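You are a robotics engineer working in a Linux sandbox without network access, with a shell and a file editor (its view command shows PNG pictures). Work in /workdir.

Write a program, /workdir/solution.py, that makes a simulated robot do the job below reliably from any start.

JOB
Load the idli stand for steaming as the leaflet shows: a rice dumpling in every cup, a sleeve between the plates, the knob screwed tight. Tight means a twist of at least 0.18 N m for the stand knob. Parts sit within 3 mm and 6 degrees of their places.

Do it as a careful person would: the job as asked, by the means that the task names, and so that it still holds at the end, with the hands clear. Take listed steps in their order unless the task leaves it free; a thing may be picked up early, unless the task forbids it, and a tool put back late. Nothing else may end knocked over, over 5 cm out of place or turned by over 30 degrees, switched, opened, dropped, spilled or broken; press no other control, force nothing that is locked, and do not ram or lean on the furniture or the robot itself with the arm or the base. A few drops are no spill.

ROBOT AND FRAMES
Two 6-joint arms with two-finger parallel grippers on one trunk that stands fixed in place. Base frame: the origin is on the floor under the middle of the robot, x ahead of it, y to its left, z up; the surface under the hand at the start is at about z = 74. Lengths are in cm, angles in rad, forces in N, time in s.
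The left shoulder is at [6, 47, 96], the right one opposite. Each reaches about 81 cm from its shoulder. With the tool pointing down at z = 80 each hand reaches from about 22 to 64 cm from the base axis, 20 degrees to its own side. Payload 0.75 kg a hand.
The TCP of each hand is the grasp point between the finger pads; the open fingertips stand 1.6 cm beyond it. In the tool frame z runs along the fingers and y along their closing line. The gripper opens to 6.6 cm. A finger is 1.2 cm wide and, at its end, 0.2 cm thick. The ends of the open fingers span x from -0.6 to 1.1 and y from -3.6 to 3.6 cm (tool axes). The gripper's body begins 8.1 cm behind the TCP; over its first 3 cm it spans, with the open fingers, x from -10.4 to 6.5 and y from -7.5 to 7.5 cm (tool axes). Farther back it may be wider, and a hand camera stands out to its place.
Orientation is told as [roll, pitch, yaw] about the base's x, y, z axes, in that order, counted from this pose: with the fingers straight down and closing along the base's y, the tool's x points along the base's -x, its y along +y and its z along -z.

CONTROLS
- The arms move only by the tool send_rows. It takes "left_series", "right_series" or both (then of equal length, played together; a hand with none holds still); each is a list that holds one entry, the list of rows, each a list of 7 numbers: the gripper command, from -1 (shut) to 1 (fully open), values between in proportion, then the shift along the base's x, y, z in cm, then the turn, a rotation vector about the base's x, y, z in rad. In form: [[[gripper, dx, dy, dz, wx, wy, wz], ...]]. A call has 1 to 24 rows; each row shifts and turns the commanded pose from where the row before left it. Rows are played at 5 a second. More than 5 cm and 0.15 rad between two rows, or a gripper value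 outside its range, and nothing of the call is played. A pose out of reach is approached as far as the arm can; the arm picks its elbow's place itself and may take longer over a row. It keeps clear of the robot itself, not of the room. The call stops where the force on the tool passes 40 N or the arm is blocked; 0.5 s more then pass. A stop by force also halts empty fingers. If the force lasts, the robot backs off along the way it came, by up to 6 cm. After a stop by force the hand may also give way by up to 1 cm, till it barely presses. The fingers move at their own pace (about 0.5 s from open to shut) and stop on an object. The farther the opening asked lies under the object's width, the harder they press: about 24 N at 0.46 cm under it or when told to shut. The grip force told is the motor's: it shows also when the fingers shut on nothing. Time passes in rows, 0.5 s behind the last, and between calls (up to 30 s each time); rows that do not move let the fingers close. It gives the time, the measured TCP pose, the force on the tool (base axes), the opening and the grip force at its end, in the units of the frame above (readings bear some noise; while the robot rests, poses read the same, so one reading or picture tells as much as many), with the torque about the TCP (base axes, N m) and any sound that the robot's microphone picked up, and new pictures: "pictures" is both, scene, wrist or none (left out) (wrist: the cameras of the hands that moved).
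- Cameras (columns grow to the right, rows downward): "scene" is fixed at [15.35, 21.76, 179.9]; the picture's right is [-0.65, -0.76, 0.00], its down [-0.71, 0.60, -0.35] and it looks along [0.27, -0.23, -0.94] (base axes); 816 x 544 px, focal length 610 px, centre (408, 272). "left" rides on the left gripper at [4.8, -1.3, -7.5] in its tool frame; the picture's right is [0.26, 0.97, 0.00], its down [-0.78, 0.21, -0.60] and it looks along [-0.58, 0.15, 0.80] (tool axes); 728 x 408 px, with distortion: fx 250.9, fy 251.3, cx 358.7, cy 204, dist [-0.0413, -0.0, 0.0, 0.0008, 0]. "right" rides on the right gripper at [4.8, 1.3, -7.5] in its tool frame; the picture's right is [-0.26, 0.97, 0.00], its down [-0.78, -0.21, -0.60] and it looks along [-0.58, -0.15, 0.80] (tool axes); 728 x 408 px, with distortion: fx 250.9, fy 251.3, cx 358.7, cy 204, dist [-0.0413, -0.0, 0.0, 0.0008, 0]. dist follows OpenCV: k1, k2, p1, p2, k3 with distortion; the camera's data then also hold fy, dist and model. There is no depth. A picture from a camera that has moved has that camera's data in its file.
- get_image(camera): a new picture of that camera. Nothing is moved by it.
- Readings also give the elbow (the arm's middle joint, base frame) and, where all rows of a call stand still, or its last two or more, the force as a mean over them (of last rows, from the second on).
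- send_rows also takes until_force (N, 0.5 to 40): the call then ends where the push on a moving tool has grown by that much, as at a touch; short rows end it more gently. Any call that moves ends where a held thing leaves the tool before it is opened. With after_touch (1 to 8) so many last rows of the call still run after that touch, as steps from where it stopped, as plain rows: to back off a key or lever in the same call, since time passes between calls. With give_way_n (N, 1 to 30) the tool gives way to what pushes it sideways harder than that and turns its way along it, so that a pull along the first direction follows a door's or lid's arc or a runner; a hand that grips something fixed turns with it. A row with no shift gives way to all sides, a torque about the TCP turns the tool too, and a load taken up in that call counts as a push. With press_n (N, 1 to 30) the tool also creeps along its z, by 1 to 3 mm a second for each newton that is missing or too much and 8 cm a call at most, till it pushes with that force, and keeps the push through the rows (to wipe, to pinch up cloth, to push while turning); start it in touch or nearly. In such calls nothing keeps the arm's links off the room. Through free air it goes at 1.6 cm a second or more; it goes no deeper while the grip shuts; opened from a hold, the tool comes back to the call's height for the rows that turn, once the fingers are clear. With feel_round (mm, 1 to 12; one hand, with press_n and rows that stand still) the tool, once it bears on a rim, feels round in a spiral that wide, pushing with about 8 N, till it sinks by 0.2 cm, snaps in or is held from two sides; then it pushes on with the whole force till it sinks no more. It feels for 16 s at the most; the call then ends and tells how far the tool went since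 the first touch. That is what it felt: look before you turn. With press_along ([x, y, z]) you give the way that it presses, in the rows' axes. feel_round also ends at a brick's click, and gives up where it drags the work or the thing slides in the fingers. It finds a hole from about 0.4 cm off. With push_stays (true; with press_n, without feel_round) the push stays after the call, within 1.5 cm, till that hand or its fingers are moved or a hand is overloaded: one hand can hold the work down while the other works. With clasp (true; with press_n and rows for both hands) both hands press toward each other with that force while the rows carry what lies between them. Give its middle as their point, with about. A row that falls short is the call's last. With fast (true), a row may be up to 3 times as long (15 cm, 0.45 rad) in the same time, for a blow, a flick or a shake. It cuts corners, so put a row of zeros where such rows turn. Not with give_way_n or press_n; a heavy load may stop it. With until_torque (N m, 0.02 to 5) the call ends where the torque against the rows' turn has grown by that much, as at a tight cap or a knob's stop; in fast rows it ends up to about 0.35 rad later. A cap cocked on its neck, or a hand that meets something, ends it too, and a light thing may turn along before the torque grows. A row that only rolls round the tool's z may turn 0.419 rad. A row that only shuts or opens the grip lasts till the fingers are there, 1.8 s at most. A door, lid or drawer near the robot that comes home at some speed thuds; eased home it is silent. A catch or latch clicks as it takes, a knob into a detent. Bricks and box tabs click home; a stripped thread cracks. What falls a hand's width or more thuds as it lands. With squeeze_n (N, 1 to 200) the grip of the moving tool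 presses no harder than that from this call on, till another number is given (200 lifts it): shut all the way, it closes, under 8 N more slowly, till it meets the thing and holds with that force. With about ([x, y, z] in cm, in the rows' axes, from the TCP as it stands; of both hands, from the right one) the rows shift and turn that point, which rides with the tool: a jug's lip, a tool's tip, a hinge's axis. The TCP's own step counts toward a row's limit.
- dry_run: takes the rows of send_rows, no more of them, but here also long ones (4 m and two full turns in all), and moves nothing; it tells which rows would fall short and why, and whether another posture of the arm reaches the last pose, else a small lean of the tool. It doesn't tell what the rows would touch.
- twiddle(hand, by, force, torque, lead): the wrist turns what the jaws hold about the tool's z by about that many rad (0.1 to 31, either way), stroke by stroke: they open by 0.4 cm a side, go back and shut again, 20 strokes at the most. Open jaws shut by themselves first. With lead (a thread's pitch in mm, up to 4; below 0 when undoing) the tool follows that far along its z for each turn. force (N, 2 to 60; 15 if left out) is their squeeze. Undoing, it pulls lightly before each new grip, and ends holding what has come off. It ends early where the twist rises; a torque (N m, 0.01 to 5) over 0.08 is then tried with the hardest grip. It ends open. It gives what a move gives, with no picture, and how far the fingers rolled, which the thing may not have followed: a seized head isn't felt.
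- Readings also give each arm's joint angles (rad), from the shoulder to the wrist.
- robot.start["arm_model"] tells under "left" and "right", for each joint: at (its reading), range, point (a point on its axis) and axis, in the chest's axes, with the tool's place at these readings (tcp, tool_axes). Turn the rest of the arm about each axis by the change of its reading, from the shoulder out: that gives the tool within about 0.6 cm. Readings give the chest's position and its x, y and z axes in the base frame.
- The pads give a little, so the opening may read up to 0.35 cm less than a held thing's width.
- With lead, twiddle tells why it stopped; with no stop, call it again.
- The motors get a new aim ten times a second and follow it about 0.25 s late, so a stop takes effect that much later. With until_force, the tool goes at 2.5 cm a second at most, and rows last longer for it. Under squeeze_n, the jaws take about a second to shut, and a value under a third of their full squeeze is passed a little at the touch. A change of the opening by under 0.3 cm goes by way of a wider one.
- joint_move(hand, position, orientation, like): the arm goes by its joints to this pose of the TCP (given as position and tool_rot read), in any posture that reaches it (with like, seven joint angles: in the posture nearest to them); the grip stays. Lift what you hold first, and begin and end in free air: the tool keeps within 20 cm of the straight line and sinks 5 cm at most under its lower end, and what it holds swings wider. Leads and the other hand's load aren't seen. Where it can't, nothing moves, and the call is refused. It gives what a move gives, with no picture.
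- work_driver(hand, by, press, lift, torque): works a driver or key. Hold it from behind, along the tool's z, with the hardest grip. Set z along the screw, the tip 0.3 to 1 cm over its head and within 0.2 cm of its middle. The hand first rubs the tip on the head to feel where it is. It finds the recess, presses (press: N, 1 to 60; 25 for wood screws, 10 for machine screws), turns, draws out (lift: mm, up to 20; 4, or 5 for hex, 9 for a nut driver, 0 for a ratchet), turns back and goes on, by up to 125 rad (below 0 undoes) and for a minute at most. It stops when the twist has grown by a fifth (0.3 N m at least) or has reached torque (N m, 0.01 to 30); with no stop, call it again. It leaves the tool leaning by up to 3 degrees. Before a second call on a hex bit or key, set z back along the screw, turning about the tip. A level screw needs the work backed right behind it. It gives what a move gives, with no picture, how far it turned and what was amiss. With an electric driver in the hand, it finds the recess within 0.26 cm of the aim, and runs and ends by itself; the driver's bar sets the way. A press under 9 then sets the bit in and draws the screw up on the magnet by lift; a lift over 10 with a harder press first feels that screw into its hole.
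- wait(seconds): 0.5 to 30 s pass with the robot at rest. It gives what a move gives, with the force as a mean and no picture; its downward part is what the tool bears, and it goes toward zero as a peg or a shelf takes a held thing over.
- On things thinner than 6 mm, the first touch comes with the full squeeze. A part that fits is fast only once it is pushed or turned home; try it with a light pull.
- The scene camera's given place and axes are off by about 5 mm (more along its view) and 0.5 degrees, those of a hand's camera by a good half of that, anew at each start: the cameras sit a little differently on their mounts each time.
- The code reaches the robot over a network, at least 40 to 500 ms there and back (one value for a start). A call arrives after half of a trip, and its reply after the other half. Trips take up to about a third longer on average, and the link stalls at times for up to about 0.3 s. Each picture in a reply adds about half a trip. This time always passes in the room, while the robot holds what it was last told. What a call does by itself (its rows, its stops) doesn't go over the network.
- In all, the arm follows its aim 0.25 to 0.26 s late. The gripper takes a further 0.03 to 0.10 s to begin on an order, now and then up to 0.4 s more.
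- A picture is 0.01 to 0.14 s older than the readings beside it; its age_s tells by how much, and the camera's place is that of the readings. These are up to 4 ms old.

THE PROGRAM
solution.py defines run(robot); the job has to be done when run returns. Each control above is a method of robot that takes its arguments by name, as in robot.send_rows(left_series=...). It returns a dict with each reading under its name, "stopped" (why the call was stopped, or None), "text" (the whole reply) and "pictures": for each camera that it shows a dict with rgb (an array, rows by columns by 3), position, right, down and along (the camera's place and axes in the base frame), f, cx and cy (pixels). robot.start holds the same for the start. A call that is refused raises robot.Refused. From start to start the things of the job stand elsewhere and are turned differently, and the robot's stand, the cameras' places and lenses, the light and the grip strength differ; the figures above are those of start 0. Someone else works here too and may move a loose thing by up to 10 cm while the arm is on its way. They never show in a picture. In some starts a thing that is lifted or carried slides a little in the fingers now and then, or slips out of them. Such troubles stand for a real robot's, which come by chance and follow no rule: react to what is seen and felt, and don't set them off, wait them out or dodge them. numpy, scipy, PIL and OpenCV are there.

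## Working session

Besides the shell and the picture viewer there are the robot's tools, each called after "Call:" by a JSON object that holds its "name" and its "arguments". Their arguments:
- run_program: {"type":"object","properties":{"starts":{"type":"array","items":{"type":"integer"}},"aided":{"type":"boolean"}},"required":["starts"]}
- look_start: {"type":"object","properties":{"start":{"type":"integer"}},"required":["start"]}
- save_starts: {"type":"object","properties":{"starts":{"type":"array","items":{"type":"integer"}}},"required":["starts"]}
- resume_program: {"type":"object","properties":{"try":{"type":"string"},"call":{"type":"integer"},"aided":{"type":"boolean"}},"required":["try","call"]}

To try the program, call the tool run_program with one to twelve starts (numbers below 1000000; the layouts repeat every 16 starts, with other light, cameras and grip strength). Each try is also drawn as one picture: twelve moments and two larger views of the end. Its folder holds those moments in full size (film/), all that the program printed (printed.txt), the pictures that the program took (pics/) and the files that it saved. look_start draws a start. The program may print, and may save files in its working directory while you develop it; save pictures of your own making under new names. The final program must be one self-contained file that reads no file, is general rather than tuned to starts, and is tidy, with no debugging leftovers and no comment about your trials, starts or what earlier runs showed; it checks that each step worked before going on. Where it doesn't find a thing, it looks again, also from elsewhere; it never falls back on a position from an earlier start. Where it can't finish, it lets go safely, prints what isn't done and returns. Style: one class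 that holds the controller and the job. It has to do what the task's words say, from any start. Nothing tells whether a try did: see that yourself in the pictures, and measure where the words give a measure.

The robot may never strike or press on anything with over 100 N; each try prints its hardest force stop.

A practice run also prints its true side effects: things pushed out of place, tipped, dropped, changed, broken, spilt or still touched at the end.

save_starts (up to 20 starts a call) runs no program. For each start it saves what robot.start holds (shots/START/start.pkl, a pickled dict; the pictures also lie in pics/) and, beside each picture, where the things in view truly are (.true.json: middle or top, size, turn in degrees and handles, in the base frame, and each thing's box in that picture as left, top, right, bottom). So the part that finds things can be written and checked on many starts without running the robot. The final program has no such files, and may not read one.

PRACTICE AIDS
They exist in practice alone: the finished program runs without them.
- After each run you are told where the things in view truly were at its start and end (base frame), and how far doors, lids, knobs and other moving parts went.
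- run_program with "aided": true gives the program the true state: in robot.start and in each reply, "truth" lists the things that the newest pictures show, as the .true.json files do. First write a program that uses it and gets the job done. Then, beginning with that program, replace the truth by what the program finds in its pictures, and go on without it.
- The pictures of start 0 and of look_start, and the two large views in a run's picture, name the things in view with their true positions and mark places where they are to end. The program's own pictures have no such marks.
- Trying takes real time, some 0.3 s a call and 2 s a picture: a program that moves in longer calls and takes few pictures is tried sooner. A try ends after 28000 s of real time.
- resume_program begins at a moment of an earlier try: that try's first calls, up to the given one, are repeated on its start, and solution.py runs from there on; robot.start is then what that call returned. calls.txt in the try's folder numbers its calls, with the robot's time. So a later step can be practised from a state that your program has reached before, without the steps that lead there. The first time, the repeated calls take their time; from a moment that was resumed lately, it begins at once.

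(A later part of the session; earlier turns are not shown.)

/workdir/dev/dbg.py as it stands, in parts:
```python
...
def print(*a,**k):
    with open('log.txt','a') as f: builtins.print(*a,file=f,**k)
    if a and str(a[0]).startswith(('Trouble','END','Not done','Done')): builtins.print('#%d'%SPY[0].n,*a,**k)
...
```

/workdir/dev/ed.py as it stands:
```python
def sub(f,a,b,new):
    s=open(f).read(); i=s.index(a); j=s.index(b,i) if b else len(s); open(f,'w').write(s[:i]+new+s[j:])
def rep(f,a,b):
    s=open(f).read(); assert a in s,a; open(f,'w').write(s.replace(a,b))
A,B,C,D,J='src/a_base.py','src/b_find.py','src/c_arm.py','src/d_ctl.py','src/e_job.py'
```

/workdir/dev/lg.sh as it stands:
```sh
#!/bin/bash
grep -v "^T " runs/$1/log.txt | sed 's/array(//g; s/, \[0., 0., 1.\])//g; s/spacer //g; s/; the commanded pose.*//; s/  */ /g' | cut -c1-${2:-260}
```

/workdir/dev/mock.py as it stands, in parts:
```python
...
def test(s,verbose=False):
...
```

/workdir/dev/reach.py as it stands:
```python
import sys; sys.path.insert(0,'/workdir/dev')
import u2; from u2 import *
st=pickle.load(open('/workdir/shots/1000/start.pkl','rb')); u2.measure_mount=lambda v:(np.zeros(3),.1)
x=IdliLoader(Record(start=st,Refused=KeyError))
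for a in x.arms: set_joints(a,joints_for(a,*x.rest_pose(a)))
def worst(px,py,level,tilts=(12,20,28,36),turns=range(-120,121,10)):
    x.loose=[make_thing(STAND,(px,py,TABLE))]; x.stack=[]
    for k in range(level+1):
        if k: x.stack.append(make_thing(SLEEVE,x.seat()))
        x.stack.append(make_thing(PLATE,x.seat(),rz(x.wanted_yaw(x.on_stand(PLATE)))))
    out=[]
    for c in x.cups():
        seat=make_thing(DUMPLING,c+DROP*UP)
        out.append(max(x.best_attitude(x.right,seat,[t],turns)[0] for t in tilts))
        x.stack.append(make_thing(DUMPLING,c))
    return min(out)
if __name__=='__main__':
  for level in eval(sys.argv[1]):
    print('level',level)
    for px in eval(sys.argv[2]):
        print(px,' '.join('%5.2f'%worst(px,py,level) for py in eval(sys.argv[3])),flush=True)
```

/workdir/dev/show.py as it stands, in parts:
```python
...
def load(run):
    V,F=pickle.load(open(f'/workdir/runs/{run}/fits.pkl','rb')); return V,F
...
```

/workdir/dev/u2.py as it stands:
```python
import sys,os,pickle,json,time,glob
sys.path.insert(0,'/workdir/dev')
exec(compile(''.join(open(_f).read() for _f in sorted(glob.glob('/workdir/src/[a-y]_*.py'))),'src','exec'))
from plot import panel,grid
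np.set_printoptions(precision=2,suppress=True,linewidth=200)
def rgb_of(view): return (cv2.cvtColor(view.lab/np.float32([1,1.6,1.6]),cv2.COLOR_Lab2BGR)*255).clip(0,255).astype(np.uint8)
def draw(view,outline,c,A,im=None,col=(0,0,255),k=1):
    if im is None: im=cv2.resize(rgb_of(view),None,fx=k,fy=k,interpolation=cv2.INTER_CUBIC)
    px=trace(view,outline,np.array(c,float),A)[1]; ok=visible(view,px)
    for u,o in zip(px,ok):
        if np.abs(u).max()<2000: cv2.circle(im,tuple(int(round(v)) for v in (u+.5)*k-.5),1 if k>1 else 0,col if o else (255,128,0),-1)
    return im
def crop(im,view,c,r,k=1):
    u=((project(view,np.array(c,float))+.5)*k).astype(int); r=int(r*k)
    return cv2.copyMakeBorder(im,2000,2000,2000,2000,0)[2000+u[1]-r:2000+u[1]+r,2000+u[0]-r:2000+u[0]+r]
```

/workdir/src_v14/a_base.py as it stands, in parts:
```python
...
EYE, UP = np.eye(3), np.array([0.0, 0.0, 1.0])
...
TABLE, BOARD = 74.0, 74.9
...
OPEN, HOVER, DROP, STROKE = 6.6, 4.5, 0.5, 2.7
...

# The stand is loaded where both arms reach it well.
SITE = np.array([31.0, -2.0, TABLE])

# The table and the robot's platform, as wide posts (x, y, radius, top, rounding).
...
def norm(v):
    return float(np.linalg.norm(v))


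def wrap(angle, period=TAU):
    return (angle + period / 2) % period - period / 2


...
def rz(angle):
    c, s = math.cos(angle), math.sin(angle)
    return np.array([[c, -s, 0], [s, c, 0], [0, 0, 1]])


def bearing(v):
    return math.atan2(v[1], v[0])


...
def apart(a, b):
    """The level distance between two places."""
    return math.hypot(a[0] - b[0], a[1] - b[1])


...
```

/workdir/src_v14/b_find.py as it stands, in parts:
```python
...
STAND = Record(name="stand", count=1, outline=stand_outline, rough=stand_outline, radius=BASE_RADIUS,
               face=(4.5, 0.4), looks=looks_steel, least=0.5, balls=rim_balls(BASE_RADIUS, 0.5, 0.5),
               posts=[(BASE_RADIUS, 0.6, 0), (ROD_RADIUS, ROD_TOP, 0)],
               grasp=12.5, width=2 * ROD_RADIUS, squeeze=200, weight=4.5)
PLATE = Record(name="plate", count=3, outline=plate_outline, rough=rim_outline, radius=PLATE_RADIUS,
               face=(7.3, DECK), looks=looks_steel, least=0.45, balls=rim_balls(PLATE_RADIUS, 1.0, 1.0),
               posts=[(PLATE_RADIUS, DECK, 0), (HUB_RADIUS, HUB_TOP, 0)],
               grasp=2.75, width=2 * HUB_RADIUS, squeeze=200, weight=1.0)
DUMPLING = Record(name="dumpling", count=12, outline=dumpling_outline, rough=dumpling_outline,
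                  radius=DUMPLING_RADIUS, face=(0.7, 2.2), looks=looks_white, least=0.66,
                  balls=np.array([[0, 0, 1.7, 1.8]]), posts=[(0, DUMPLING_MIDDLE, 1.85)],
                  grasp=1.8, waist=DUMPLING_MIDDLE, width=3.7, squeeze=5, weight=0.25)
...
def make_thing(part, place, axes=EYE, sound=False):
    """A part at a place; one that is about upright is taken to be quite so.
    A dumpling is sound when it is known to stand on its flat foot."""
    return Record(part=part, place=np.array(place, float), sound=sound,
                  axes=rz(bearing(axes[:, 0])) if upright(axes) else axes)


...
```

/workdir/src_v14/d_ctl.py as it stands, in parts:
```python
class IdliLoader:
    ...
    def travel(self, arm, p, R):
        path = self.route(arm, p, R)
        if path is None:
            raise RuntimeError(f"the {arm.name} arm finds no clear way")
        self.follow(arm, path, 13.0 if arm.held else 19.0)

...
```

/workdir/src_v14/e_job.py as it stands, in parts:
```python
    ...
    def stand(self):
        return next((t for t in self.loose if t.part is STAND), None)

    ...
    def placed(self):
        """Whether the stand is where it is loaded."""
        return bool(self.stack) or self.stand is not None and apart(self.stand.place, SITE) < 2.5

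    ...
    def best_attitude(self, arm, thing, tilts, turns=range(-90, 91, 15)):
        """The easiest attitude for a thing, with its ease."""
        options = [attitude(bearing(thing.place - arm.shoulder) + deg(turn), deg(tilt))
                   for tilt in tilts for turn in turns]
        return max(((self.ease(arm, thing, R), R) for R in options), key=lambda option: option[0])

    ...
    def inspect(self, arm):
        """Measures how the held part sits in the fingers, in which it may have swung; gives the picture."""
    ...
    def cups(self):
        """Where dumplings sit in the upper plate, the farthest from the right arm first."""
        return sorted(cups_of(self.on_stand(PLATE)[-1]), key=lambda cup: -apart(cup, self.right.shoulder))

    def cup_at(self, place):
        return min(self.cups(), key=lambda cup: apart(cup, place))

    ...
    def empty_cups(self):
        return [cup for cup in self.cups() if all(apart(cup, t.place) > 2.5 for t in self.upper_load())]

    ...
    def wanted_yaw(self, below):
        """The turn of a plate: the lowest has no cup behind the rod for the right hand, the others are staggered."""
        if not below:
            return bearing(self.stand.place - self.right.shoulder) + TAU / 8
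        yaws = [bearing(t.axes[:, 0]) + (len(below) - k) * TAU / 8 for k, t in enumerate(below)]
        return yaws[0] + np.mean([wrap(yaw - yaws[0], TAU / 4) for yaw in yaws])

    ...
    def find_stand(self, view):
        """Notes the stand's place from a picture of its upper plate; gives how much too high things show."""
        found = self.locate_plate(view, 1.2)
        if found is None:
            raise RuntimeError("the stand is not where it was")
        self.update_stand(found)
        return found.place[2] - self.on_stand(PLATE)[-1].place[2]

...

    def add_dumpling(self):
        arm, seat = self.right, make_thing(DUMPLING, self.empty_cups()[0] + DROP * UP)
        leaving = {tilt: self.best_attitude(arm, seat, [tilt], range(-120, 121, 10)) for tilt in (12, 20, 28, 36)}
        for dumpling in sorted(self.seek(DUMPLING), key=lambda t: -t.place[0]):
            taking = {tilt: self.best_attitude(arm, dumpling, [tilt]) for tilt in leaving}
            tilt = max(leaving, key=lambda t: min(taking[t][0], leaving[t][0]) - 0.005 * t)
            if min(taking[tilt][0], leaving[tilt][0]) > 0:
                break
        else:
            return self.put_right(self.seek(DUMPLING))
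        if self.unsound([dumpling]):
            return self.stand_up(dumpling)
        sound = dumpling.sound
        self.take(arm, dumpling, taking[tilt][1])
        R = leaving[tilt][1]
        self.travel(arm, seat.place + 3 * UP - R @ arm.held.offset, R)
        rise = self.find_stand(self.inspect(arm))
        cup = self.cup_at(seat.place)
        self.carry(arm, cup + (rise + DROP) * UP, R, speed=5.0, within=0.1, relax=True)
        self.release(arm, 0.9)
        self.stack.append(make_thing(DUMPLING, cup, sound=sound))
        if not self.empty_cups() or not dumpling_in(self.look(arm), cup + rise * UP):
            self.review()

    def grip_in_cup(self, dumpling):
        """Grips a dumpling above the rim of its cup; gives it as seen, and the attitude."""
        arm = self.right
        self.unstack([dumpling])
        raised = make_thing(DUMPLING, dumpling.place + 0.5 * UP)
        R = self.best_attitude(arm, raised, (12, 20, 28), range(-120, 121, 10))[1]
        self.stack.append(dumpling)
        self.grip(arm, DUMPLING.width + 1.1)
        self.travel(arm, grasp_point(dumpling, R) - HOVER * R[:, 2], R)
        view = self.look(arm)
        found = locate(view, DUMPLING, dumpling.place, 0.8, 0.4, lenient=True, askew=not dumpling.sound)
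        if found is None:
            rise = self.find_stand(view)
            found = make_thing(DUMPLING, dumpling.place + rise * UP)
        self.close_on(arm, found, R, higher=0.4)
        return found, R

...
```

```bash
cd /workdir && (python3 dev/reach.py "[1,2]" "[28,29,30,31,32,33,35,38]" "[-8,-4.5,-2,0.5,4]" > /tmp/r12.txt &) ; cat > dev/mock2.py <<'EOF'
import sys; sys.path.insert(0,'/workdir/dev')
import mock,u2
for site in eval(sys.argv[1]):
    u2.SITE[:2]=site; print('SITE',site,flush=True)
    for s in eval(sys.argv[2]): mock.test(s)
EOF
python3 dev/mock2.py "[(32,-2),(33,-2),(34,-2),(35,-2),(36,-2),(32,-4),(32,0),(34,-4),(34,0)]" "[0]"; cat /tmp/r12.txt; grep -h "stand is not where" runs/0[23]*/printed.txt runs/04*/printed.txt | sort | uniq -c | sort -k2 | head -40
```

```text
SITE (32, -2)
0 gap 1.25 add_dumpling7 time 534 cpu 5
SITE (33, -2)
0 gap 1.25 add_dumpling7 time 531 cpu 5
SITE (34, -2)
0 gap 1.25 add_dumpling7 time 529 cpu 5
SITE (35, -2)
0 gap 1.25 add_dumpling7 time 527 cpu 5
SITE (36, -2)
0 gap 1.25 add_dumpling7 time 523 cpu 5
SITE (32, -4)
0 gap 1.25 add_dumpling7 time 541 cpu 5
SITE (32, 0)
0 gap 1.25 add_dumpling7 time 531 cpu 5
SITE (34, -4)
0 gap 1.25 add_dumpling7 time 529 cpu 5
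SITE (34, 0)
0 gap 1.25 add_dumpling7 time 526 cpu 5
level 1
28  3.15  3.16  3.18  3.18  3.18
29  3.15  3.17  3.18  3.18  3.16
30  3.15  3.17  3.18  3.18  3.12
31  3.15  3.17  3.18  3.18  3.07
32  3.16  3.17  3.18  3.18  3.02
33  3.16  3.18  3.18  3.18  2.96
35  3.17  3.18  3.18  3.18  2.22
38  3.18  3.18  3.18  3.02  2.06
level 2
28  3.25  3.25  3.25  3.25  3.21
29  3.25  3.25  3.25  3.25  3.21
30  3.25  3.25  3.25  3.25  3.21
31  3.25  3.25  3.25  3.25  3.21
32  3.25  3.25  3.25  3.25  3.21
33  3.25  3.25  3.25  3.25  3.20
35  3.25  3.25  3.25  3.21  3.13
38  3.25  3.25  3.24  3.21  3.00
      1 #1021 Trouble: the stand is not where it was.
      1 #1033 Trouble: the stand is not where it was.
      1 #1045 Trouble: the stand is not where it was.
      1 #1057 Trouble: the stand is not where it was.
      1 #1069 Trouble: the stand is not where it was.
      1 #1081 Trouble: the stand is not where it was.
      1 #1093 Trouble: the stand is not where it was.
      1 #1105 Trouble: the stand is not where it was.
      1 #1117 Trouble: the stand is not where it was.
      1 #1129 Trouble: the stand is not where it was.
      1 #1141 Trouble: the stand is not where it was.
      1 #1153 Trouble: the stand is not where it was.
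      1 #1165 Trouble: the stand is not where it was.
      1 #1177 Trouble: the stand is not where it was.
      1 #1189 Trouble: the stand is not where it was.
      1 #1201 Trouble: the stand is not where it was.
      1 #1213 Trouble: the stand is not where it was.
      1 #1225 Trouble: the stand is not where it was.
      1 #1237 Trouble: the stand is not where it was.
      1 #154 Trouble: the stand is not where it was.
      1 #157 Trouble: the stand is not where it was.
      1 #174 Trouble: the stand is not where it was.
      1 #179 Trouble: the stand is not where it was.
      1 #237 Trouble: the stand is not where it was.
      1 #289 Trouble: the stand is not where it was.
      1 #328 Trouble: the stand is not where it was.
      1 #340 Trouble: the stand is not where it was.
      1 #352 Trouble: the stand is not where it was.
      1 #364 Trouble: the stand is not where it was.
      1 #376 Trouble: the stand is not where it was.
      1 #388 Trouble: the stand is not where it was.
      1 #392 Trouble: the stand is not where it was.
      1 #400 Trouble: the stand is not where it was.
      1 #412 Trouble: the stand is not where it was.
      1 #424 Trouble: the stand is not where it was.
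      1 #436 Trouble: the stand is not where it was.
      1 #509 Trouble: the stand is not where it was.
      1 #521 Trouble: the stand is not where it was.
      1 #533 Trouble: the stand is not where it was.
      1 #545 Trouble: the stand is not where it was.
```

```bash
cd /workdir && grep -H "stand is not where" runs/0*/printed.txt | awk -F'[:# ]' '$3>110{print $1,$3}' | awk '{a[$1]=a[$1]" "$2} END{for(k in a) print k,substr(a[k],1,60)}' | sort; python3 - <<'EOF'
import json,glob,numpy as np,math,re
E=[]
for s in range(1000,1016):
    for t in json.load(open(f'shots/{s}/pics/000_scene.true.json'))['things']:
        if 'board' in t['name']: print(s,t['name'],t['centre'],t.get('size'),t['yaw'])
L=[]
for f in sorted(glob.glob('runs/0[34]*/log.txt')):
    prev=None; Ts=[]
    for l in open(f):
        if l.startswith('=='): prev=l.split()[-1]
        if l.startswith('T [') and prev in('bring_stand','add_plate','add_dumpling'):
            T=eval(l[2:]); st=[t for t in T if t[0]=='stand']; n=sum(t[0]=='plate' for t in T)
            if st and n==1: Ts.append(st[0][1:3])
    if Ts: L.append((*Ts[0],*Ts[-1]))
L=np.array(L); print(len(L),L.mean(0),L.std(0),L.min(0),L.max(0)); print(np.sort(L[:,0]))
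EOF
```

```text
runs/021_start10/printed.txt  174
runs/021_start13/printed.txt  598 610 622 634 646 658
runs/021_start2/printed.txt  237 328 340 352 364 376 388 400 412 424 436
runs/021_start3/printed.txt  509 521 533 545 557 569 581
runs/021_start6/printed.txt  157 555 567 579 591 603 615 627 639 651
runs/026_start34/printed.txt  761 792 822
runs/026_start35/printed.txt  643 672 697 728
runs/026_start36/printed.txt  644 682 715 755 785 815 846 876 907 937
runs/026_start39/printed.txt  154 179
runs/026_start44/printed.txt  289
runs/026_start45/printed.txt  701 777 803
runs/026_start47/printed.txt  1021 1033 1045 1057 1069 1081 1093 1105 1117 1129 1141 1153
runs/030_start80/printed.txt  392
60 [31.05166667 -2.09333333 31.04833333 -2.09833333] [0.3476069  0.36690901 0.3456837  0.36764642] [30.5 -3.5 30.5 -3.5] [31.8 -0.5 31.8 -0.5]
[30.5 30.5 30.5 30.5 30.5 30.5 30.6 30.6 30.6 30.7 30.7 30.7 30.7 30.8
 30.8 30.8 30.8 30.8 30.8 30.8 30.9 30.9 30.9 31.  31.  31.  31.  31.
 31.  31.  31.  31.1 31.1 31.1 31.1 31.1 31.1 31.2 31.2 31.2 31.2 31.2
 31.3 31.3 31.3 31.3 31.4 31.4 31.4 31.4 31.4 31.5 31.5 31.5 31.5 31.6
 31.6 31.7 31.7 31.8]
```

```bash
cd /workdir && cat > dev/reach2.py <<'EOF'
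from reach import *
for px in (28,28.5,29,29.5,30,30.5):
    x.loose=[make_thing(STAND,(px,-1,TABLE))]; x.stack=[]
    x.stack.append(make_thing(PLATE,x.seat(),rz(x.wanted_yaw([]))))
    c=min(x.cups(),key=lambda c:c[0]); x.stack+=[make_thing(DUMPLING,k) for k in x.cups() if apart(k,c)>1]
    seat=make_thing(DUMPLING,c+DROP*UP); row=[]
    for t in (-28,-20,-12,0,6,12,20,28,36,44,52):
        e,R=x.best_attitude(x.right,seat,[t],range(-180,180,5)); row.append('%d:%.2f@%.0f'%(t,e,np.degrees(wrap(bearing(-R[:,0])-bearing(c-x.right.shoulder)))))
    print(px,*row)
EOF
cd dev && python3 reach2.py
```

```text
28 -28:-0.87@-135 -20:-1.07@-135 -12:-0.55@110 0:2.72@110 6:-0.09@100 12:-0.81@95 20:-1.03@45 28:-0.81@50 36:-0.40@50 44:-0.29@50 52:-0.08@105
28.5 -28:-0.59@-140 -20:-0.84@-145 -12:-0.13@110 0:2.72@105 6:2.06@-70 12:-0.56@-70 20:-0.76@40 28:-0.48@45 36:-0.19@45 44:-0.19@45 52:-0.08@105
29 -28:-0.34@-145 -20:-0.42@115 -12:2.33@115 0:2.72@105 6:2.19@-75 12:-0.17@-70 20:-0.47@35 28:-0.19@40 36:-0.19@45 44:-0.19@45 52:-0.08@105
29.5 -28:-0.07@-150 -20:2.08@115 -12:2.83@115 0:2.78@-75 6:2.40@-75 12:-0.03@-75 20:-0.16@30 28:-0.09@30 36:-0.05@30 44:-0.18@40 52:-0.09@105
30 -28:1.65@-155 -20:2.60@115 -12:3.11@110 0:2.78@-75 6:2.67@-80 12:2.18@-80 20:-0.04@25 28:1.75@25 36:1.59@25 44:-0.12@35 52:-0.09@105
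30.5 -28:1.74@-160 -20:3.10@115 -12:3.12@105 0:2.78@-75 6:2.98@-85 12:2.43@-85 20:2.05@20 28:1.85@20 36:1.66@25 44:-0.10@35 52:-0.09@105
```

```bash
cd /workdir && python3 - <<'EOF'
import sys; sys.path.insert(0,'dev')
from ed import *
rep(A,'''# The stand is loaded where both arms reach it well.
SITE = np.array([31.0, -2.0, TABLE])
''','''# The stand is loaded where both arms reach it well, between the robot's platform and the boards.
SITE, LEEWAY = np.array([31.7, -2.0, TABLE]), np.array([1.2, 2.5])
''')
rep(J,'''self.stand is not None and apart(self.stand.place, SITE) < 2.5''','''self.stand is not None and norm((self.stand.place - SITE)[:2] / LEEWAY) < 1''')
rep(J,'''    def add_dumpling(self):
        arm, seat = self.right, make_thing(DUMPLING, self.empty_cups()[0] + DROP * UP)
        leaving = {tilt: self.best_attitude(arm, seat, [tilt], range(-120, 121, 10)) for tilt in (12, 20, 28, 36)}
        for dumpling''','''    def ways_into(self, cup, tilts):
        """The easiest attitude over a cup, with its ease, for each of these tilts or, if none serves, steeper ones."""
        seat = make_thing(DUMPLING, cup + DROP * UP)
        for options in (tilts, (0, 6)):
            ways = {tilt: self.best_attitude(self.right, seat, [tilt], range(-120, 121, 10)) for tilt in options}
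            if any(ease > 0 for ease, _ in ways.values()):
                break
        return ways

    def add_dumpling(self):
        arm, cup = self.right, self.empty_cups()[0]
        leaving = self.ways_into(cup, (12, 20, 28, 36))
        if not any(ease > 0 for ease, _ in leaving.values()):
            raise RuntimeError("a cup is out of the hand's reach")
        for dumpling''')
rep(J,'''        self.travel(arm, seat.place + 3 * UP - R @ arm.held.offset, R)
        rise = self.find_stand(self.inspect(arm))
        cup = self.cup_at(seat.place)
''','''        self.travel(arm, cup + (DROP + 3) * UP - R @ arm.held.offset, R)
        rise = self.find_stand(self.inspect(arm))
        cup = self.cup_at(cup)
''')
rep(J,'''        raised = make_thing(DUMPLING, dumpling.place + 0.5 * UP)
        R = self.best_attitude(arm, raised, (12, 20, 28), range(-120, 121, 10))[1]
''','''        R = max(self.ways_into(dumpling.place, (12, 20, 28)).values(), key=lambda way: way[0])[1]
''')
EOF
python3 dev/lint.py | grep -v "unused local"; dev/lg.sh 040_start110 230 | awk '/== #2[0-9][0-9] /{p=1} /== #3[0-9][0-9] /{p=0} p' | grep -v "sleeve\|knob" | head -70
```

```text
unused globals {'run'}
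unused methods {'__init__', 'work'} unknown attrs set()
long lines 0 lines 1944
== #231 t=453 lift_out
 #234 dumpling [34.76 -4.31 81.05] ('d', [-0.33, -0.66, 0.27], 'q 0.56 seen 1.00', [0.0, -0.0, 0.0])
Trouble: the dumpling was not gripped well.
== #237 t=466 recover
 #246 plate [30.71 -2.34 80.8 ] ('d', [-0.01, 0.01, 0.01], 'q 0.71 seen 0.84', [0.1, 0.2, 64.0])
 #246 plate [30.71 -2.34 80.8 ] ('d', [-0.01, 0.01, 0.01], 'q 0.71 seen 0.84', [0.1, 0.2, 64.0])
 #246 dumpling [32.68 1.72 81.06] None
 #246 dumpling [34.75 -4.3 81.06] None
 #246 dumpling [26.66 -0.36 81.06] None
 #246 dumpling [28.73 -6.37 81.06] ('d', [-0.34, -0.62, -0.02], 'q 0.56 seen 1.00', [0.0, -0.0, 0.0])
 #248 plate [30.71 -2.33 80.8 ] ('d', [0.06, -0.09, 0.07], 'q 0.77 seen 0.88', [0.2, 0.1, 64.0])
 #248 plate [30.71 -2.33 80.8 ] ('d', [0.06, -0.09, 0.07], 'q 0.76 seen 0.88', [0.2, 0.1, 64.0])
 #248 dumpling [32.74 1.62 81.12] None
 #248 dumpling [34.81 -4.39 81.12] None
 #248 dumpling [26.72 -0.45 81.12] None
 #248 dumpling [28.79 -6.46 81.12] ('d', [-0.5, -0.49, -0.0], 'q 0.54 seen 0.90', [0.0, -0.0, 0.0])
 #250 plate [30.77 -2.42 80.8 ] ('d', [-0.04, 0.01, 0.06], 'q 0.72 seen 0.83', [0.1, 0.1, 64.0])
 #250 plate [30.77 -2.42 80.8 ] ('d', [-0.04, 0.02, 0.06], 'q 0.72 seen 0.83', [0.1, 0.0, 64.0])
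 #250 dumpling [32.7 1.64 81.11] None
 #250 dumpling [34.77 -4.38 81.11] None
 #250 dumpling [26.68 -0.43 81.11] None
Trouble: a dumpling is not seen in its place.
== #250 t=492 recover
 #258 plate [30.72 -2.41 80.8 ] ('d', [-0.01, 0.05, -0.01], 'q 0.74 seen 0.91', [0.1, 0.1, 64.0])
 #258 plate [30.72 -2.41 80.8 ] ('d', [-0.01, 0.05, -0.0], 'q 0.73 seen 0.91', [0.1, 0.1, 64.0])
 #258 dumpling [32.69 1.69 81.04] None
 #258 dumpling [34.76 -4.33 81.04] None
 #258 dumpling [26.67 -0.38 81.04] None
 #258 dumpling [28.74 -6.4 81.04] ('d', [-0.34, -0.61, -0.02], 'q 0.57 seen 1.00', [0.0, -0.0, 0.0])
 #260 plate [30.71 -2.35 80.8 ] ('d', [0.02, -0.08, 0.09], 'q 0.77 seen 0.90', [0.2, 0.1, 64.0])
 #260 plate [30.71 -2.35 80.8 ] ('d', [0.02, -0.08, 0.09], 'q 0.77 seen 0.90', [0.2, 0.1, 64.0])
 #260 dumpling [32.7 1.61 81.14] None
 #260 dumpling [34.78 -4.4 81.14] None
 #260 dumpling [26.69 -0.46 81.14] None
 #260 dumpling [28.77 -6.48 81.14] None
 #262 plate [30.74 -2.43 80.8 ] ('d', [-0.0, 0.02, 0.05], 'q 0.72 seen 0.90', [0.2, 0.0, 63.9])
 #262 plate [30.74 -2.43 80.8 ] ('d', [-0.0, 0.03, 0.05], 'q 0.73 seen 0.90', [0.2, 0.0, 63.9])
 #262 dumpling [32.71 1.64 81.1 ] None
 #262 dumpling [34.78 -4.38 81.1 ] None
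 #262 dumpling [26.69 -0.43 81.1 ] None
 #262 dumpling [28.76 -6.45 81.1 ] None
Trouble: a dumpling is not seen in its place.
== #262 t=515 recover
 #270 plate [30.74 -2.4 80.8 ] ('d', [-0.01, 0.07, 0.0], 'q 0.74 seen 0.95', [0.1, 0.2, 64.0])
 #270 plate [30.74 -2.4 80.8 ] ('d', [-0.01, 0.07, -0.0], 'q 0.74 seen 0.95', [0.2, 0.2, 64.0])
 #270 dumpling [32.69 1.71 81.05] None
 #270 dumpling [34.77 -4.31 81.05] None
 #270 dumpling [26.68 -0.37 81.05] None
 #270 dumpling [28.75 -6.38 81.05] ('d', [-0.36, -0.61, -0.02], 'q 0.57 seen 1.00', [0.0, -0.0, 0.0])
== #270 t=529 add_dumpling
 #273 dumpling [ 50.6 -10.65 74.87] ('d', [-0.1, -0.05, 0.17], 'q 0.99 seen 1.00', [-0.0, -0.0, -0.0])
 #273 dumpling [ 50.5 -10.7 75.04] None
 took t=542.8 dumpling [ 50.5 -10.7 75.04] yaw 39 tilt 12 w 3.63 [(44.3, -10.1, 76.6, 140.0, 0), (44.0, -16.5, 76.6, -170.0, 0), (50.5, -4.0, 76.6, 110.0, 0), (50.9, -10.2, 79.4, 161.0, 1), (50.5, -16.8, 76.6, -150.0, 0), (54.6, -
 #279 dumpling [32.62 1.62 84.59] ('d', [0.11, 0.15, 0.04], 'q 0.94 seen 0.72', [-0.2, 0.4, 11.6])
 #279 plate [30.72 -2.34 80.8 ] ('d', [0.02, -0.01, 0.03], 'q 0.75 seen 0.42', [0.1, 0.2, 64.0])
 #279 plate [30.72 -2.34 80.8 ] ('d', [0.02, -0.01, 0.03], 'q 0.76 seen 0.42', [0.1, 0.2, 64.0])
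 #286 dumpling [32.72 1.69 81.08] ('d', [0.04, -0.05, 0.06], 'q 0.90 seen 1.00', [-0.0, 0.0, 0.0])
== #286 t=557 add_dumpling
 #289 dumpling [ 50.59 -23.48 74.87] ('d', [-0.12, 0.01, 0.18], 'q 0.99 seen 1.00', [-0.0, -0.0, 0.0])
 #289 dumpling [ 50.47 -23.47 75.05] None
 took t=570.3 dumpling [ 50.47 -23.47 75.05] yaw 28 tilt 12 w 3.58 [(44.4, -22.9, 76.6, -120.0, 0), (50.5, -16.8, 76.6, -150.0, 0), (50.9, -23.1, 79.5, -100.0, 1)]
 #295 dumpling [34.8 -4.4 84.64] ('d', [-0.02, 0.01, -0.04], 'q 0.76 seen 0.70', [0.1, 0.5, 87.7])
 #295 plate [30.74 -2.35 80.8 ] ('d', [0.07, -0.04, 0.05], 'q 0.83 seen 0.36', [0.2, 0.2, 63.9])
 #295 plate [30.74 -2.35 80.8 ] ('d', [0.07, -0.05, 0.05], 'q 0.82 seen 0.36', [0.2, 0.2, 63.9])
 #302 dumpling [34.85 -4.37 81.1 ] ('d', [-0.1, -0.11, 0.02], 'q 0.98 seen 1.00', [-0.0, 0.0, 0.0])
```

```bash
cd /workdir && dev/lg.sh 040_start116 230 | awk '/== #3[5-9][0-9] /{p=1} /== #4[6-9][0-9] /{p=0} p' | grep -v "sleeve\|knob" | head -80;  python3 dev/mock2.py "[(33,-2)]" "range(16)"
```

```text
== #351 t=666 add_dumpling
 #354 dumpling [ 50.6 -22.38 75.16] ('d', [-0.11, 0.06, -0.21], 'q 0.97 seen 1.00', [0.0, -0.0, -0.0])
 #356 dumpling [ 50.6 -22.38 75.16] ('d', [-0.26, 0.02, -0.17], 'q 0.97 seen 1.00', [-0.0, 0.0, -0.0])
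 #358 dumpling [ 50.6 -22.38 75.16] ('d', [-0.13, -0.26, -0.13], 'q 0.95 seen 1.00', [-0.0, 0.0, -0.0])
 #360 dumpling [ 50.6 -22.38 75.16] ('d', [-0.03, -0.15, -0.18], 'q 0.94 seen 1.00', [-0.0, -0.0, -0.0])
 pose #360 4 [ 50.6 -22.38 76.74] ([ 50.46, -22.46, 74.98]), np.True_) [(50.4, -22.5, 76.6, -148.0, 0)]
== #360 t=687 add_dumpling
 #363 dumpling [ 50.46 -22.46 74.98] ('d', [-0.03, 0.03, 0.07], 'q 0.99 seen 1.00', [-0.0, 0.0, -0.0])
 #363 dumpling [ 50.43 -22.43 75.05] None
 took t=702.3 dumpling [ 50.43 -22.43 75.05] yaw 29 tilt 12 w 3.61 [(43.7, -22.3, 76.6, -169.0, 0), (44.2, -28.7, 76.6, -119.0, 0), (50.3, -22.4, 79.4, -148.0, 0), (54.3, -19.2, 74.4, -89.0, 0)]
 #369 dumpling [34.47 -3.94 84.78] ('d', [0.01, -0.04, -0.03], 'q 0.85 seen 0.72', [0.1, 0.1, 77.3])
 #369 plate [30.51 -1.9 80.8 ] ('d', [0.13, -0.16, -0.3], 'q 0.81 seen 0.32', [-0.2, -0.1, 61.3])
 #369 plate [30.51 -1.9 80.8 ] ('d', [0.13, -0.16, -0.3], 'q 0.81 seen 0.32', [-0.2, -0.1, 61.3])
 #373 dumpling [34.59 -4.23 80.75] ('d', [0.03, 0.03, 0.04], 'q 0.98 seen 1.00', [-0.0, 0.0, 0.0])
== #373 t=712 add_dumpling
 #376 dumpling [50.29 -9.5 75. ] ('d', [-0.18, -0.19, -0.04], 'q 0.99 seen 1.00', [-0.0, 0.0, -0.0])
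 #376 dumpling [50.11 -9.69 74.96] None
 took t=725.2 dumpling [50.11 -9.69 74.96] yaw 40 tilt 12 w 3.56 [(43.5, -9.5, 76.6, 91.0, 0), (43.9, -15.9, 76.6, 141.0, 0), (50.1, -9.8, 79.2, 112.0, 0)]
 #381 send_rows stopped in row 14 (right hand): the held thing left the tool
 SLIP 728.6 [20.58, 25.16, 101.18] [44.69, -7.45, 97.73]
Trouble: the right arm was stopped.
== #381 t=729 recover
 #391 plate [30.64 -2.07 80.8 ] ('d', [-0.15, 0.13, -0.26], 'q 0.75 seen 0.75', [-0.4, -0.2, 61.7])
 #391 plate [30.64 -2.07 80.8 ] ('d', [-0.15, 0.13, -0.26], 'q 0.74 seen 0.75', [-0.4, -0.2, 61.7])
 #391 dumpling [32.63 2.03 80.79] ('d', [0.07, 0.1, 0.05], 'q 0.87 seen 1.00', [-0.0, -0.0, 0.0])
 #391 dumpling [34.46 -4.07 80.79] ('d', [0.01, 0.0, 0.08], 'q 0.90 seen 1.00', [-0.0, -0.0, 0.0])
 #391 dumpling [26.53 0.2 80.79] ('d', [-0.76, 0.11, -0.03], 'q 0.54 seen 1.00', [-0.0, -0.0, 0.0])
 #391 dumpling [28.36 -5.89 80.79] None
== #398 t=760 lift_out
 #401 dumpling [26.53 0.2 81.05] ('d', [-0.81, -0.45, 0.47], 'q 0.65 seen 1.00', [0.0, -0.0, 0.0])
Trouble: the dumpling was not gripped well.
== #404 t=774 recover
 #413 plate [30.5 -1.93 80.8 ] ('d', [0.02, 0.01, -0.24], 'q 0.75 seen 0.71', [-0.3, -0.1, 61.6])
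 #413 plate [30.5 -1.93 80.8 ] ('d', [0.02, 0.01, -0.24], 'q 0.75 seen 0.70', [-0.3, -0.1, 61.6])
 #413 dumpling [32.65 2.04 80.81] ('d', [0.03, 0.07, 0.06], 'q 0.91 seen 1.00', [-0.0, -0.0, 0.0])
 #413 dumpling [34.47 -4.06 80.81] ('d', [0.13, 0.01, 0.04], 'q 0.69 seen 1.00', [-0.0, -0.0, 0.0])
 #413 dumpling [26.55 0.22 80.81] ('d', [-0.75, 0.11, -0.02], 'q 0.55 seen 1.00', [-0.0, -0.0, 0.0])
 #413 dumpling [28.37 -5.88 80.81] None
== #413 t=791 lift_out
 #416 dumpling [26.55 0.22 81.05] ('d', [-0.8, -0.48, 0.48], 'q 0.61 seen 1.00', [0.0, -0.0, 0.0])
Trouble: the dumpling was not gripped well.
== #419 t=801 recover
 #428 plate [30.51 -1.92 80.8 ] ('d', [-0.01, -0.0, -0.26], 'q 0.74 seen 0.72', [-0.3, -0.2, 61.6])
 #428 plate [30.51 -1.92 80.8 ] ('d', [-0.0, 0.0, -0.27], 'q 0.74 seen 0.72', [-0.3, -0.2, 61.6])
 #428 dumpling [32.65 2.04 80.78] ('d', [-0.01, 0.07, 0.09], 'q 0.92 seen 1.00', [0.0, -0.0, 0.0])
 #428 dumpling [34.47 -4.06 80.78] ('d', [-0.01, -0.01, 0.07], 'q 0.83 seen 1.00', [0.0, -0.0, 0.0])
 #428 dumpling [26.55 0.22 80.78] None
 #428 dumpling [28.37 -5.88 80.78] None
 #430 plate [30.51 -1.92 80.8 ] ('d', [0.19, -0.11, -0.18], 'q 0.81 seen 0.62', [-0.1, 0.0, 61.3])
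 #430 plate [30.51 -1.92 80.8 ] ('d', [0.19, -0.11, -0.18], 'q 0.81 seen 0.62', [-0.1, 0.0, 61.3])
 #430 dumpling [26.76 0.13 80.87] None
 #430 dumpling [28.55 -5.97 80.87] None
 #432 plate [30.7 -2.02 80.8 ] ('d', [-0.09, 0.03, -0.17], 'q 0.83 seen 0.67', [-0.2, -0.1, 61.6])
 #432 plate [30.7 -2.02 80.8 ] ('d', [-0.09, 0.03, -0.17], 'q 0.83 seen 0.67', [-0.2, -0.1, 61.6])
 #432 dumpling [26.65 0.15 80.88] None
 #432 dumpling [28.47 -5.95 80.88] None
Trouble: a dumpling is not seen in its place.
== #432 t=827 recover
 #440 plate [30.61 -2. 80.8 ] ('d', [-0.11, 0.07, -0.25], 'q 0.77 seen 0.76', [-0.3, -0.1, 61.6])
 #440 plate [30.61 -2. 80.8 ] ('d', [-0.11, 0.07, -0.26], 'q 0.76 seen 0.76', [-0.3, -0.1, 61.6])
 #440 dumpling [32.64 2.03 80.8 ] ('d', [0.05, 0.1, 0.05], 'q 0.82 seen 1.00', [0.0, -0.0, 0.0])
 #440 dumpling [34.46 -4.07 80.8 ] ('d', [0.03, -0.0, 0.07], 'q 0.84 seen 1.00', [-0.0, -0.0, 0.0])
 #440 dumpling [26.54 0.21 80.8 ] None
 #440 dumpling [28.36 -5.89 80.8 ] None
== #440 t=840 add_dumpling
 #443 dumpling [50.4 -9.76 75.22] ('d', [-0.15, -0.07, -0.4], 'q 0.96 seen 1.00', [-0.0, -0.0, -0.0])
 #445 dumpling [50.4 -9.76 75.22] ('d', [-0.3, -0.1, -0.32], 'q 0.97 seen 1.00', [-0.0, 0.0, -0.0])
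 #447 dumpling [50.4 -9.76 75.22] ('d', [-0.13, -0.3, -0.3], 'q 0.93 seen 1.00', [-0.0, -0.0, 0.0])
 #449 dumpling [50.4 -9.76 75.22] ('d', [-0.07, -0.19, -0.34], 'q 0.94 seen 1.00', [-0.0, -0.0, -0.0])
 pose #449 4 [50.4 -9.76 76.8 ] ([50.23, -9.93, 74.88]), np.True_) [(50.1, -10.0, 76.6, 120.0, 0)]
== #449 t=860 add_dumpling
 #452 dumpling [50.23 -9.93 74.88] ('d', [-0.05, 0.0, 0.1], 'q 0.99 seen 1.00', [-0.0, -0.0, -0.0])
 #452 dumpling [50.18 -9.92 74.98] None
 took t=875.4 dumpling [50.18 -9.92 74.98] yaw 40 tilt 12 w 3.59 [(43.5, -9.5, 76.6, 91.0, 0), (43.9, -15.9, 76.6, 141.0, 0), (50.0, -10.0, 79.1, 120.0, 1)]
 #460 dumpling [26.65 0.09 84.72] ('d', [0.02, 0.04, -0.17], 'q 0.80 seen 0.70', [-0.2, 0.4, -24.1])
 #460 plate [30.5 -1.93 80.8 ] ('d', [0.03, -0.1, -0.42], 'q 0.80 seen 0.45', [-0.2, 0.4, 61.5])
 #460 plate [30.5 -1.93 80.8 ] ('d', [0.03, -0.1, -0.42], 'q 0.78 seen 0.45', [-0.2, 0.4, 61.5])
 #464 dumpling [26.57 0.12 80.63] ('d', [0.08, 0.07, 0.04], 'q 0.89 seen 1.00', [-0.0, 0.0, 0.0])
SITE (33, -2)
0 gap 1.25 add_dumpling7 time 531 cpu 6
1 gap 1.25 add_dumpling7 time 535 cpu 5
2 gap 1.25 add_dumpling7 time 533 cpu 5
3 gap 1.25 add_dumpling7 time 533 cpu 4
4 gap 1.25 add_dumpling7 time 529 cpu 5
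  FAIL add_dumpling16 ['add_dumpling', 'stand_up', 'dumpling_pose', '<genexpr>', 'silhouette_misfit', 'project'] AttributeError("'types.SimpleNamespace' object has no attribute 'axes'")
5 gap -0.08 add_dumpling16 time 482 cpu 5
6 gap 0.98 add_dumpling16 time 526 cpu 5
7 gap 1.25 add_dumpling7 time 528 cpu 5
8 gap 1.25 add_dumpling7 time 531 cpu 5
9 gap 1.25 add_dumpling7 time 532 cpu 5
10 gap 1.25 add_dumpling7 time 533 cpu 5
11 gap 1.25 add_dumpling7 time 529 cpu 5
12 gap 1.25 add_dumpling7 time 529 cpu 5
13 gap 1.25 add_dumpling7 time 533 cpu 5
14 gap 1.25 add_dumpling7 time 532 cpu 6
15 gap 1.25 add_dumpling7 time 530 cpu 6
```

```bash
cd /workdir; ls; md5sum solution.py; wc -l src/*.py; diff -r src src_v14
```

```text
dev
mk.sh
pics
runs
shots
solution.py
src
src_v1
src_v10
src_v11
src_v12
src_v13
src_v14
src_v2
src_v3
src_v4
src_v5
src_v6
src_v7
src_v8
src_v9
start0
631235a317f84a37c79935e579c8616f  solution.py
  376 src/a_base.py
  292 src/b_find.py
  237 src/c_arm.py
  238 src/d_ctl.py
  797 src/e_job.py
    4 src/z_run.py
 1944 total
diff -r src/a_base.py src_v14/a_base.py
51,52c51,52
< # The stand is loaded where both arms reach it well, between the robot's platform and the boards.
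< SITE, LEEWAY = np.array([31.7, -2.0, TABLE]), np.array([1.2, 2.5])
---
> # The stand is loaded where both arms reach it well.
> SITE = np.array([31.0, -2.0, TABLE])
diff -r src/e_job.py src_v14/e_job.py
23c23
<         return bool(self.stack) or self.stand is not None and norm((self.stand.place - SITE)[:2] / LEEWAY) < 1
---
>         return bool(self.stack) or self.stand is not None and apart(self.stand.place, SITE) < 2.5
566,574d565
<     def ways_into(self, cup, tilts):
<         """The easiest attitude over a cup, with its ease, for each of these tilts or, if none serves, steeper ones."""
<         seat = make_thing(DUMPLING, cup + DROP * UP)
<         for options in (tilts, (0, 6)):
<             ways = {tilt: self.best_attitude(self.right, seat, [tilt], range(-120, 121, 10)) for tilt in options}
<             if any(ease > 0 for ease, _ in ways.values()):
<                 break
<         return ways
< 
576,579c567,568
<         arm, cup = self.right, self.empty_cups()[0]
<         leaving = self.ways_into(cup, (12, 20, 28, 36))
<         if not any(ease > 0 for ease, _ in leaving.values()):
<             raise RuntimeError("a cup is out of the hand's reach")
---
>         arm, seat = self.right, make_thing(DUMPLING, self.empty_cups()[0] + DROP * UP)
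>         leaving = {tilt: self.best_attitude(arm, seat, [tilt], range(-120, 121, 10)) for tilt in (12, 20, 28, 36)}
592c581
<         self.travel(arm, cup + (DROP + 3) * UP - R @ arm.held.offset, R)
---
>         self.travel(arm, seat.place + 3 * UP - R @ arm.held.offset, R)
594c583
<         cup = self.cup_at(cup)
---
>         cup = self.cup_at(seat.place)
605c594,595
<         R = max(self.ways_into(dumpling.place, (12, 20, 28)).values(), key=lambda way: way[0])[1]
---
>         raised = make_thing(DUMPLING, dumpling.place + 0.5 * UP)
>         R = self.best_attitude(arm, raised, (12, 20, 28), range(-120, 121, 10))[1]
```

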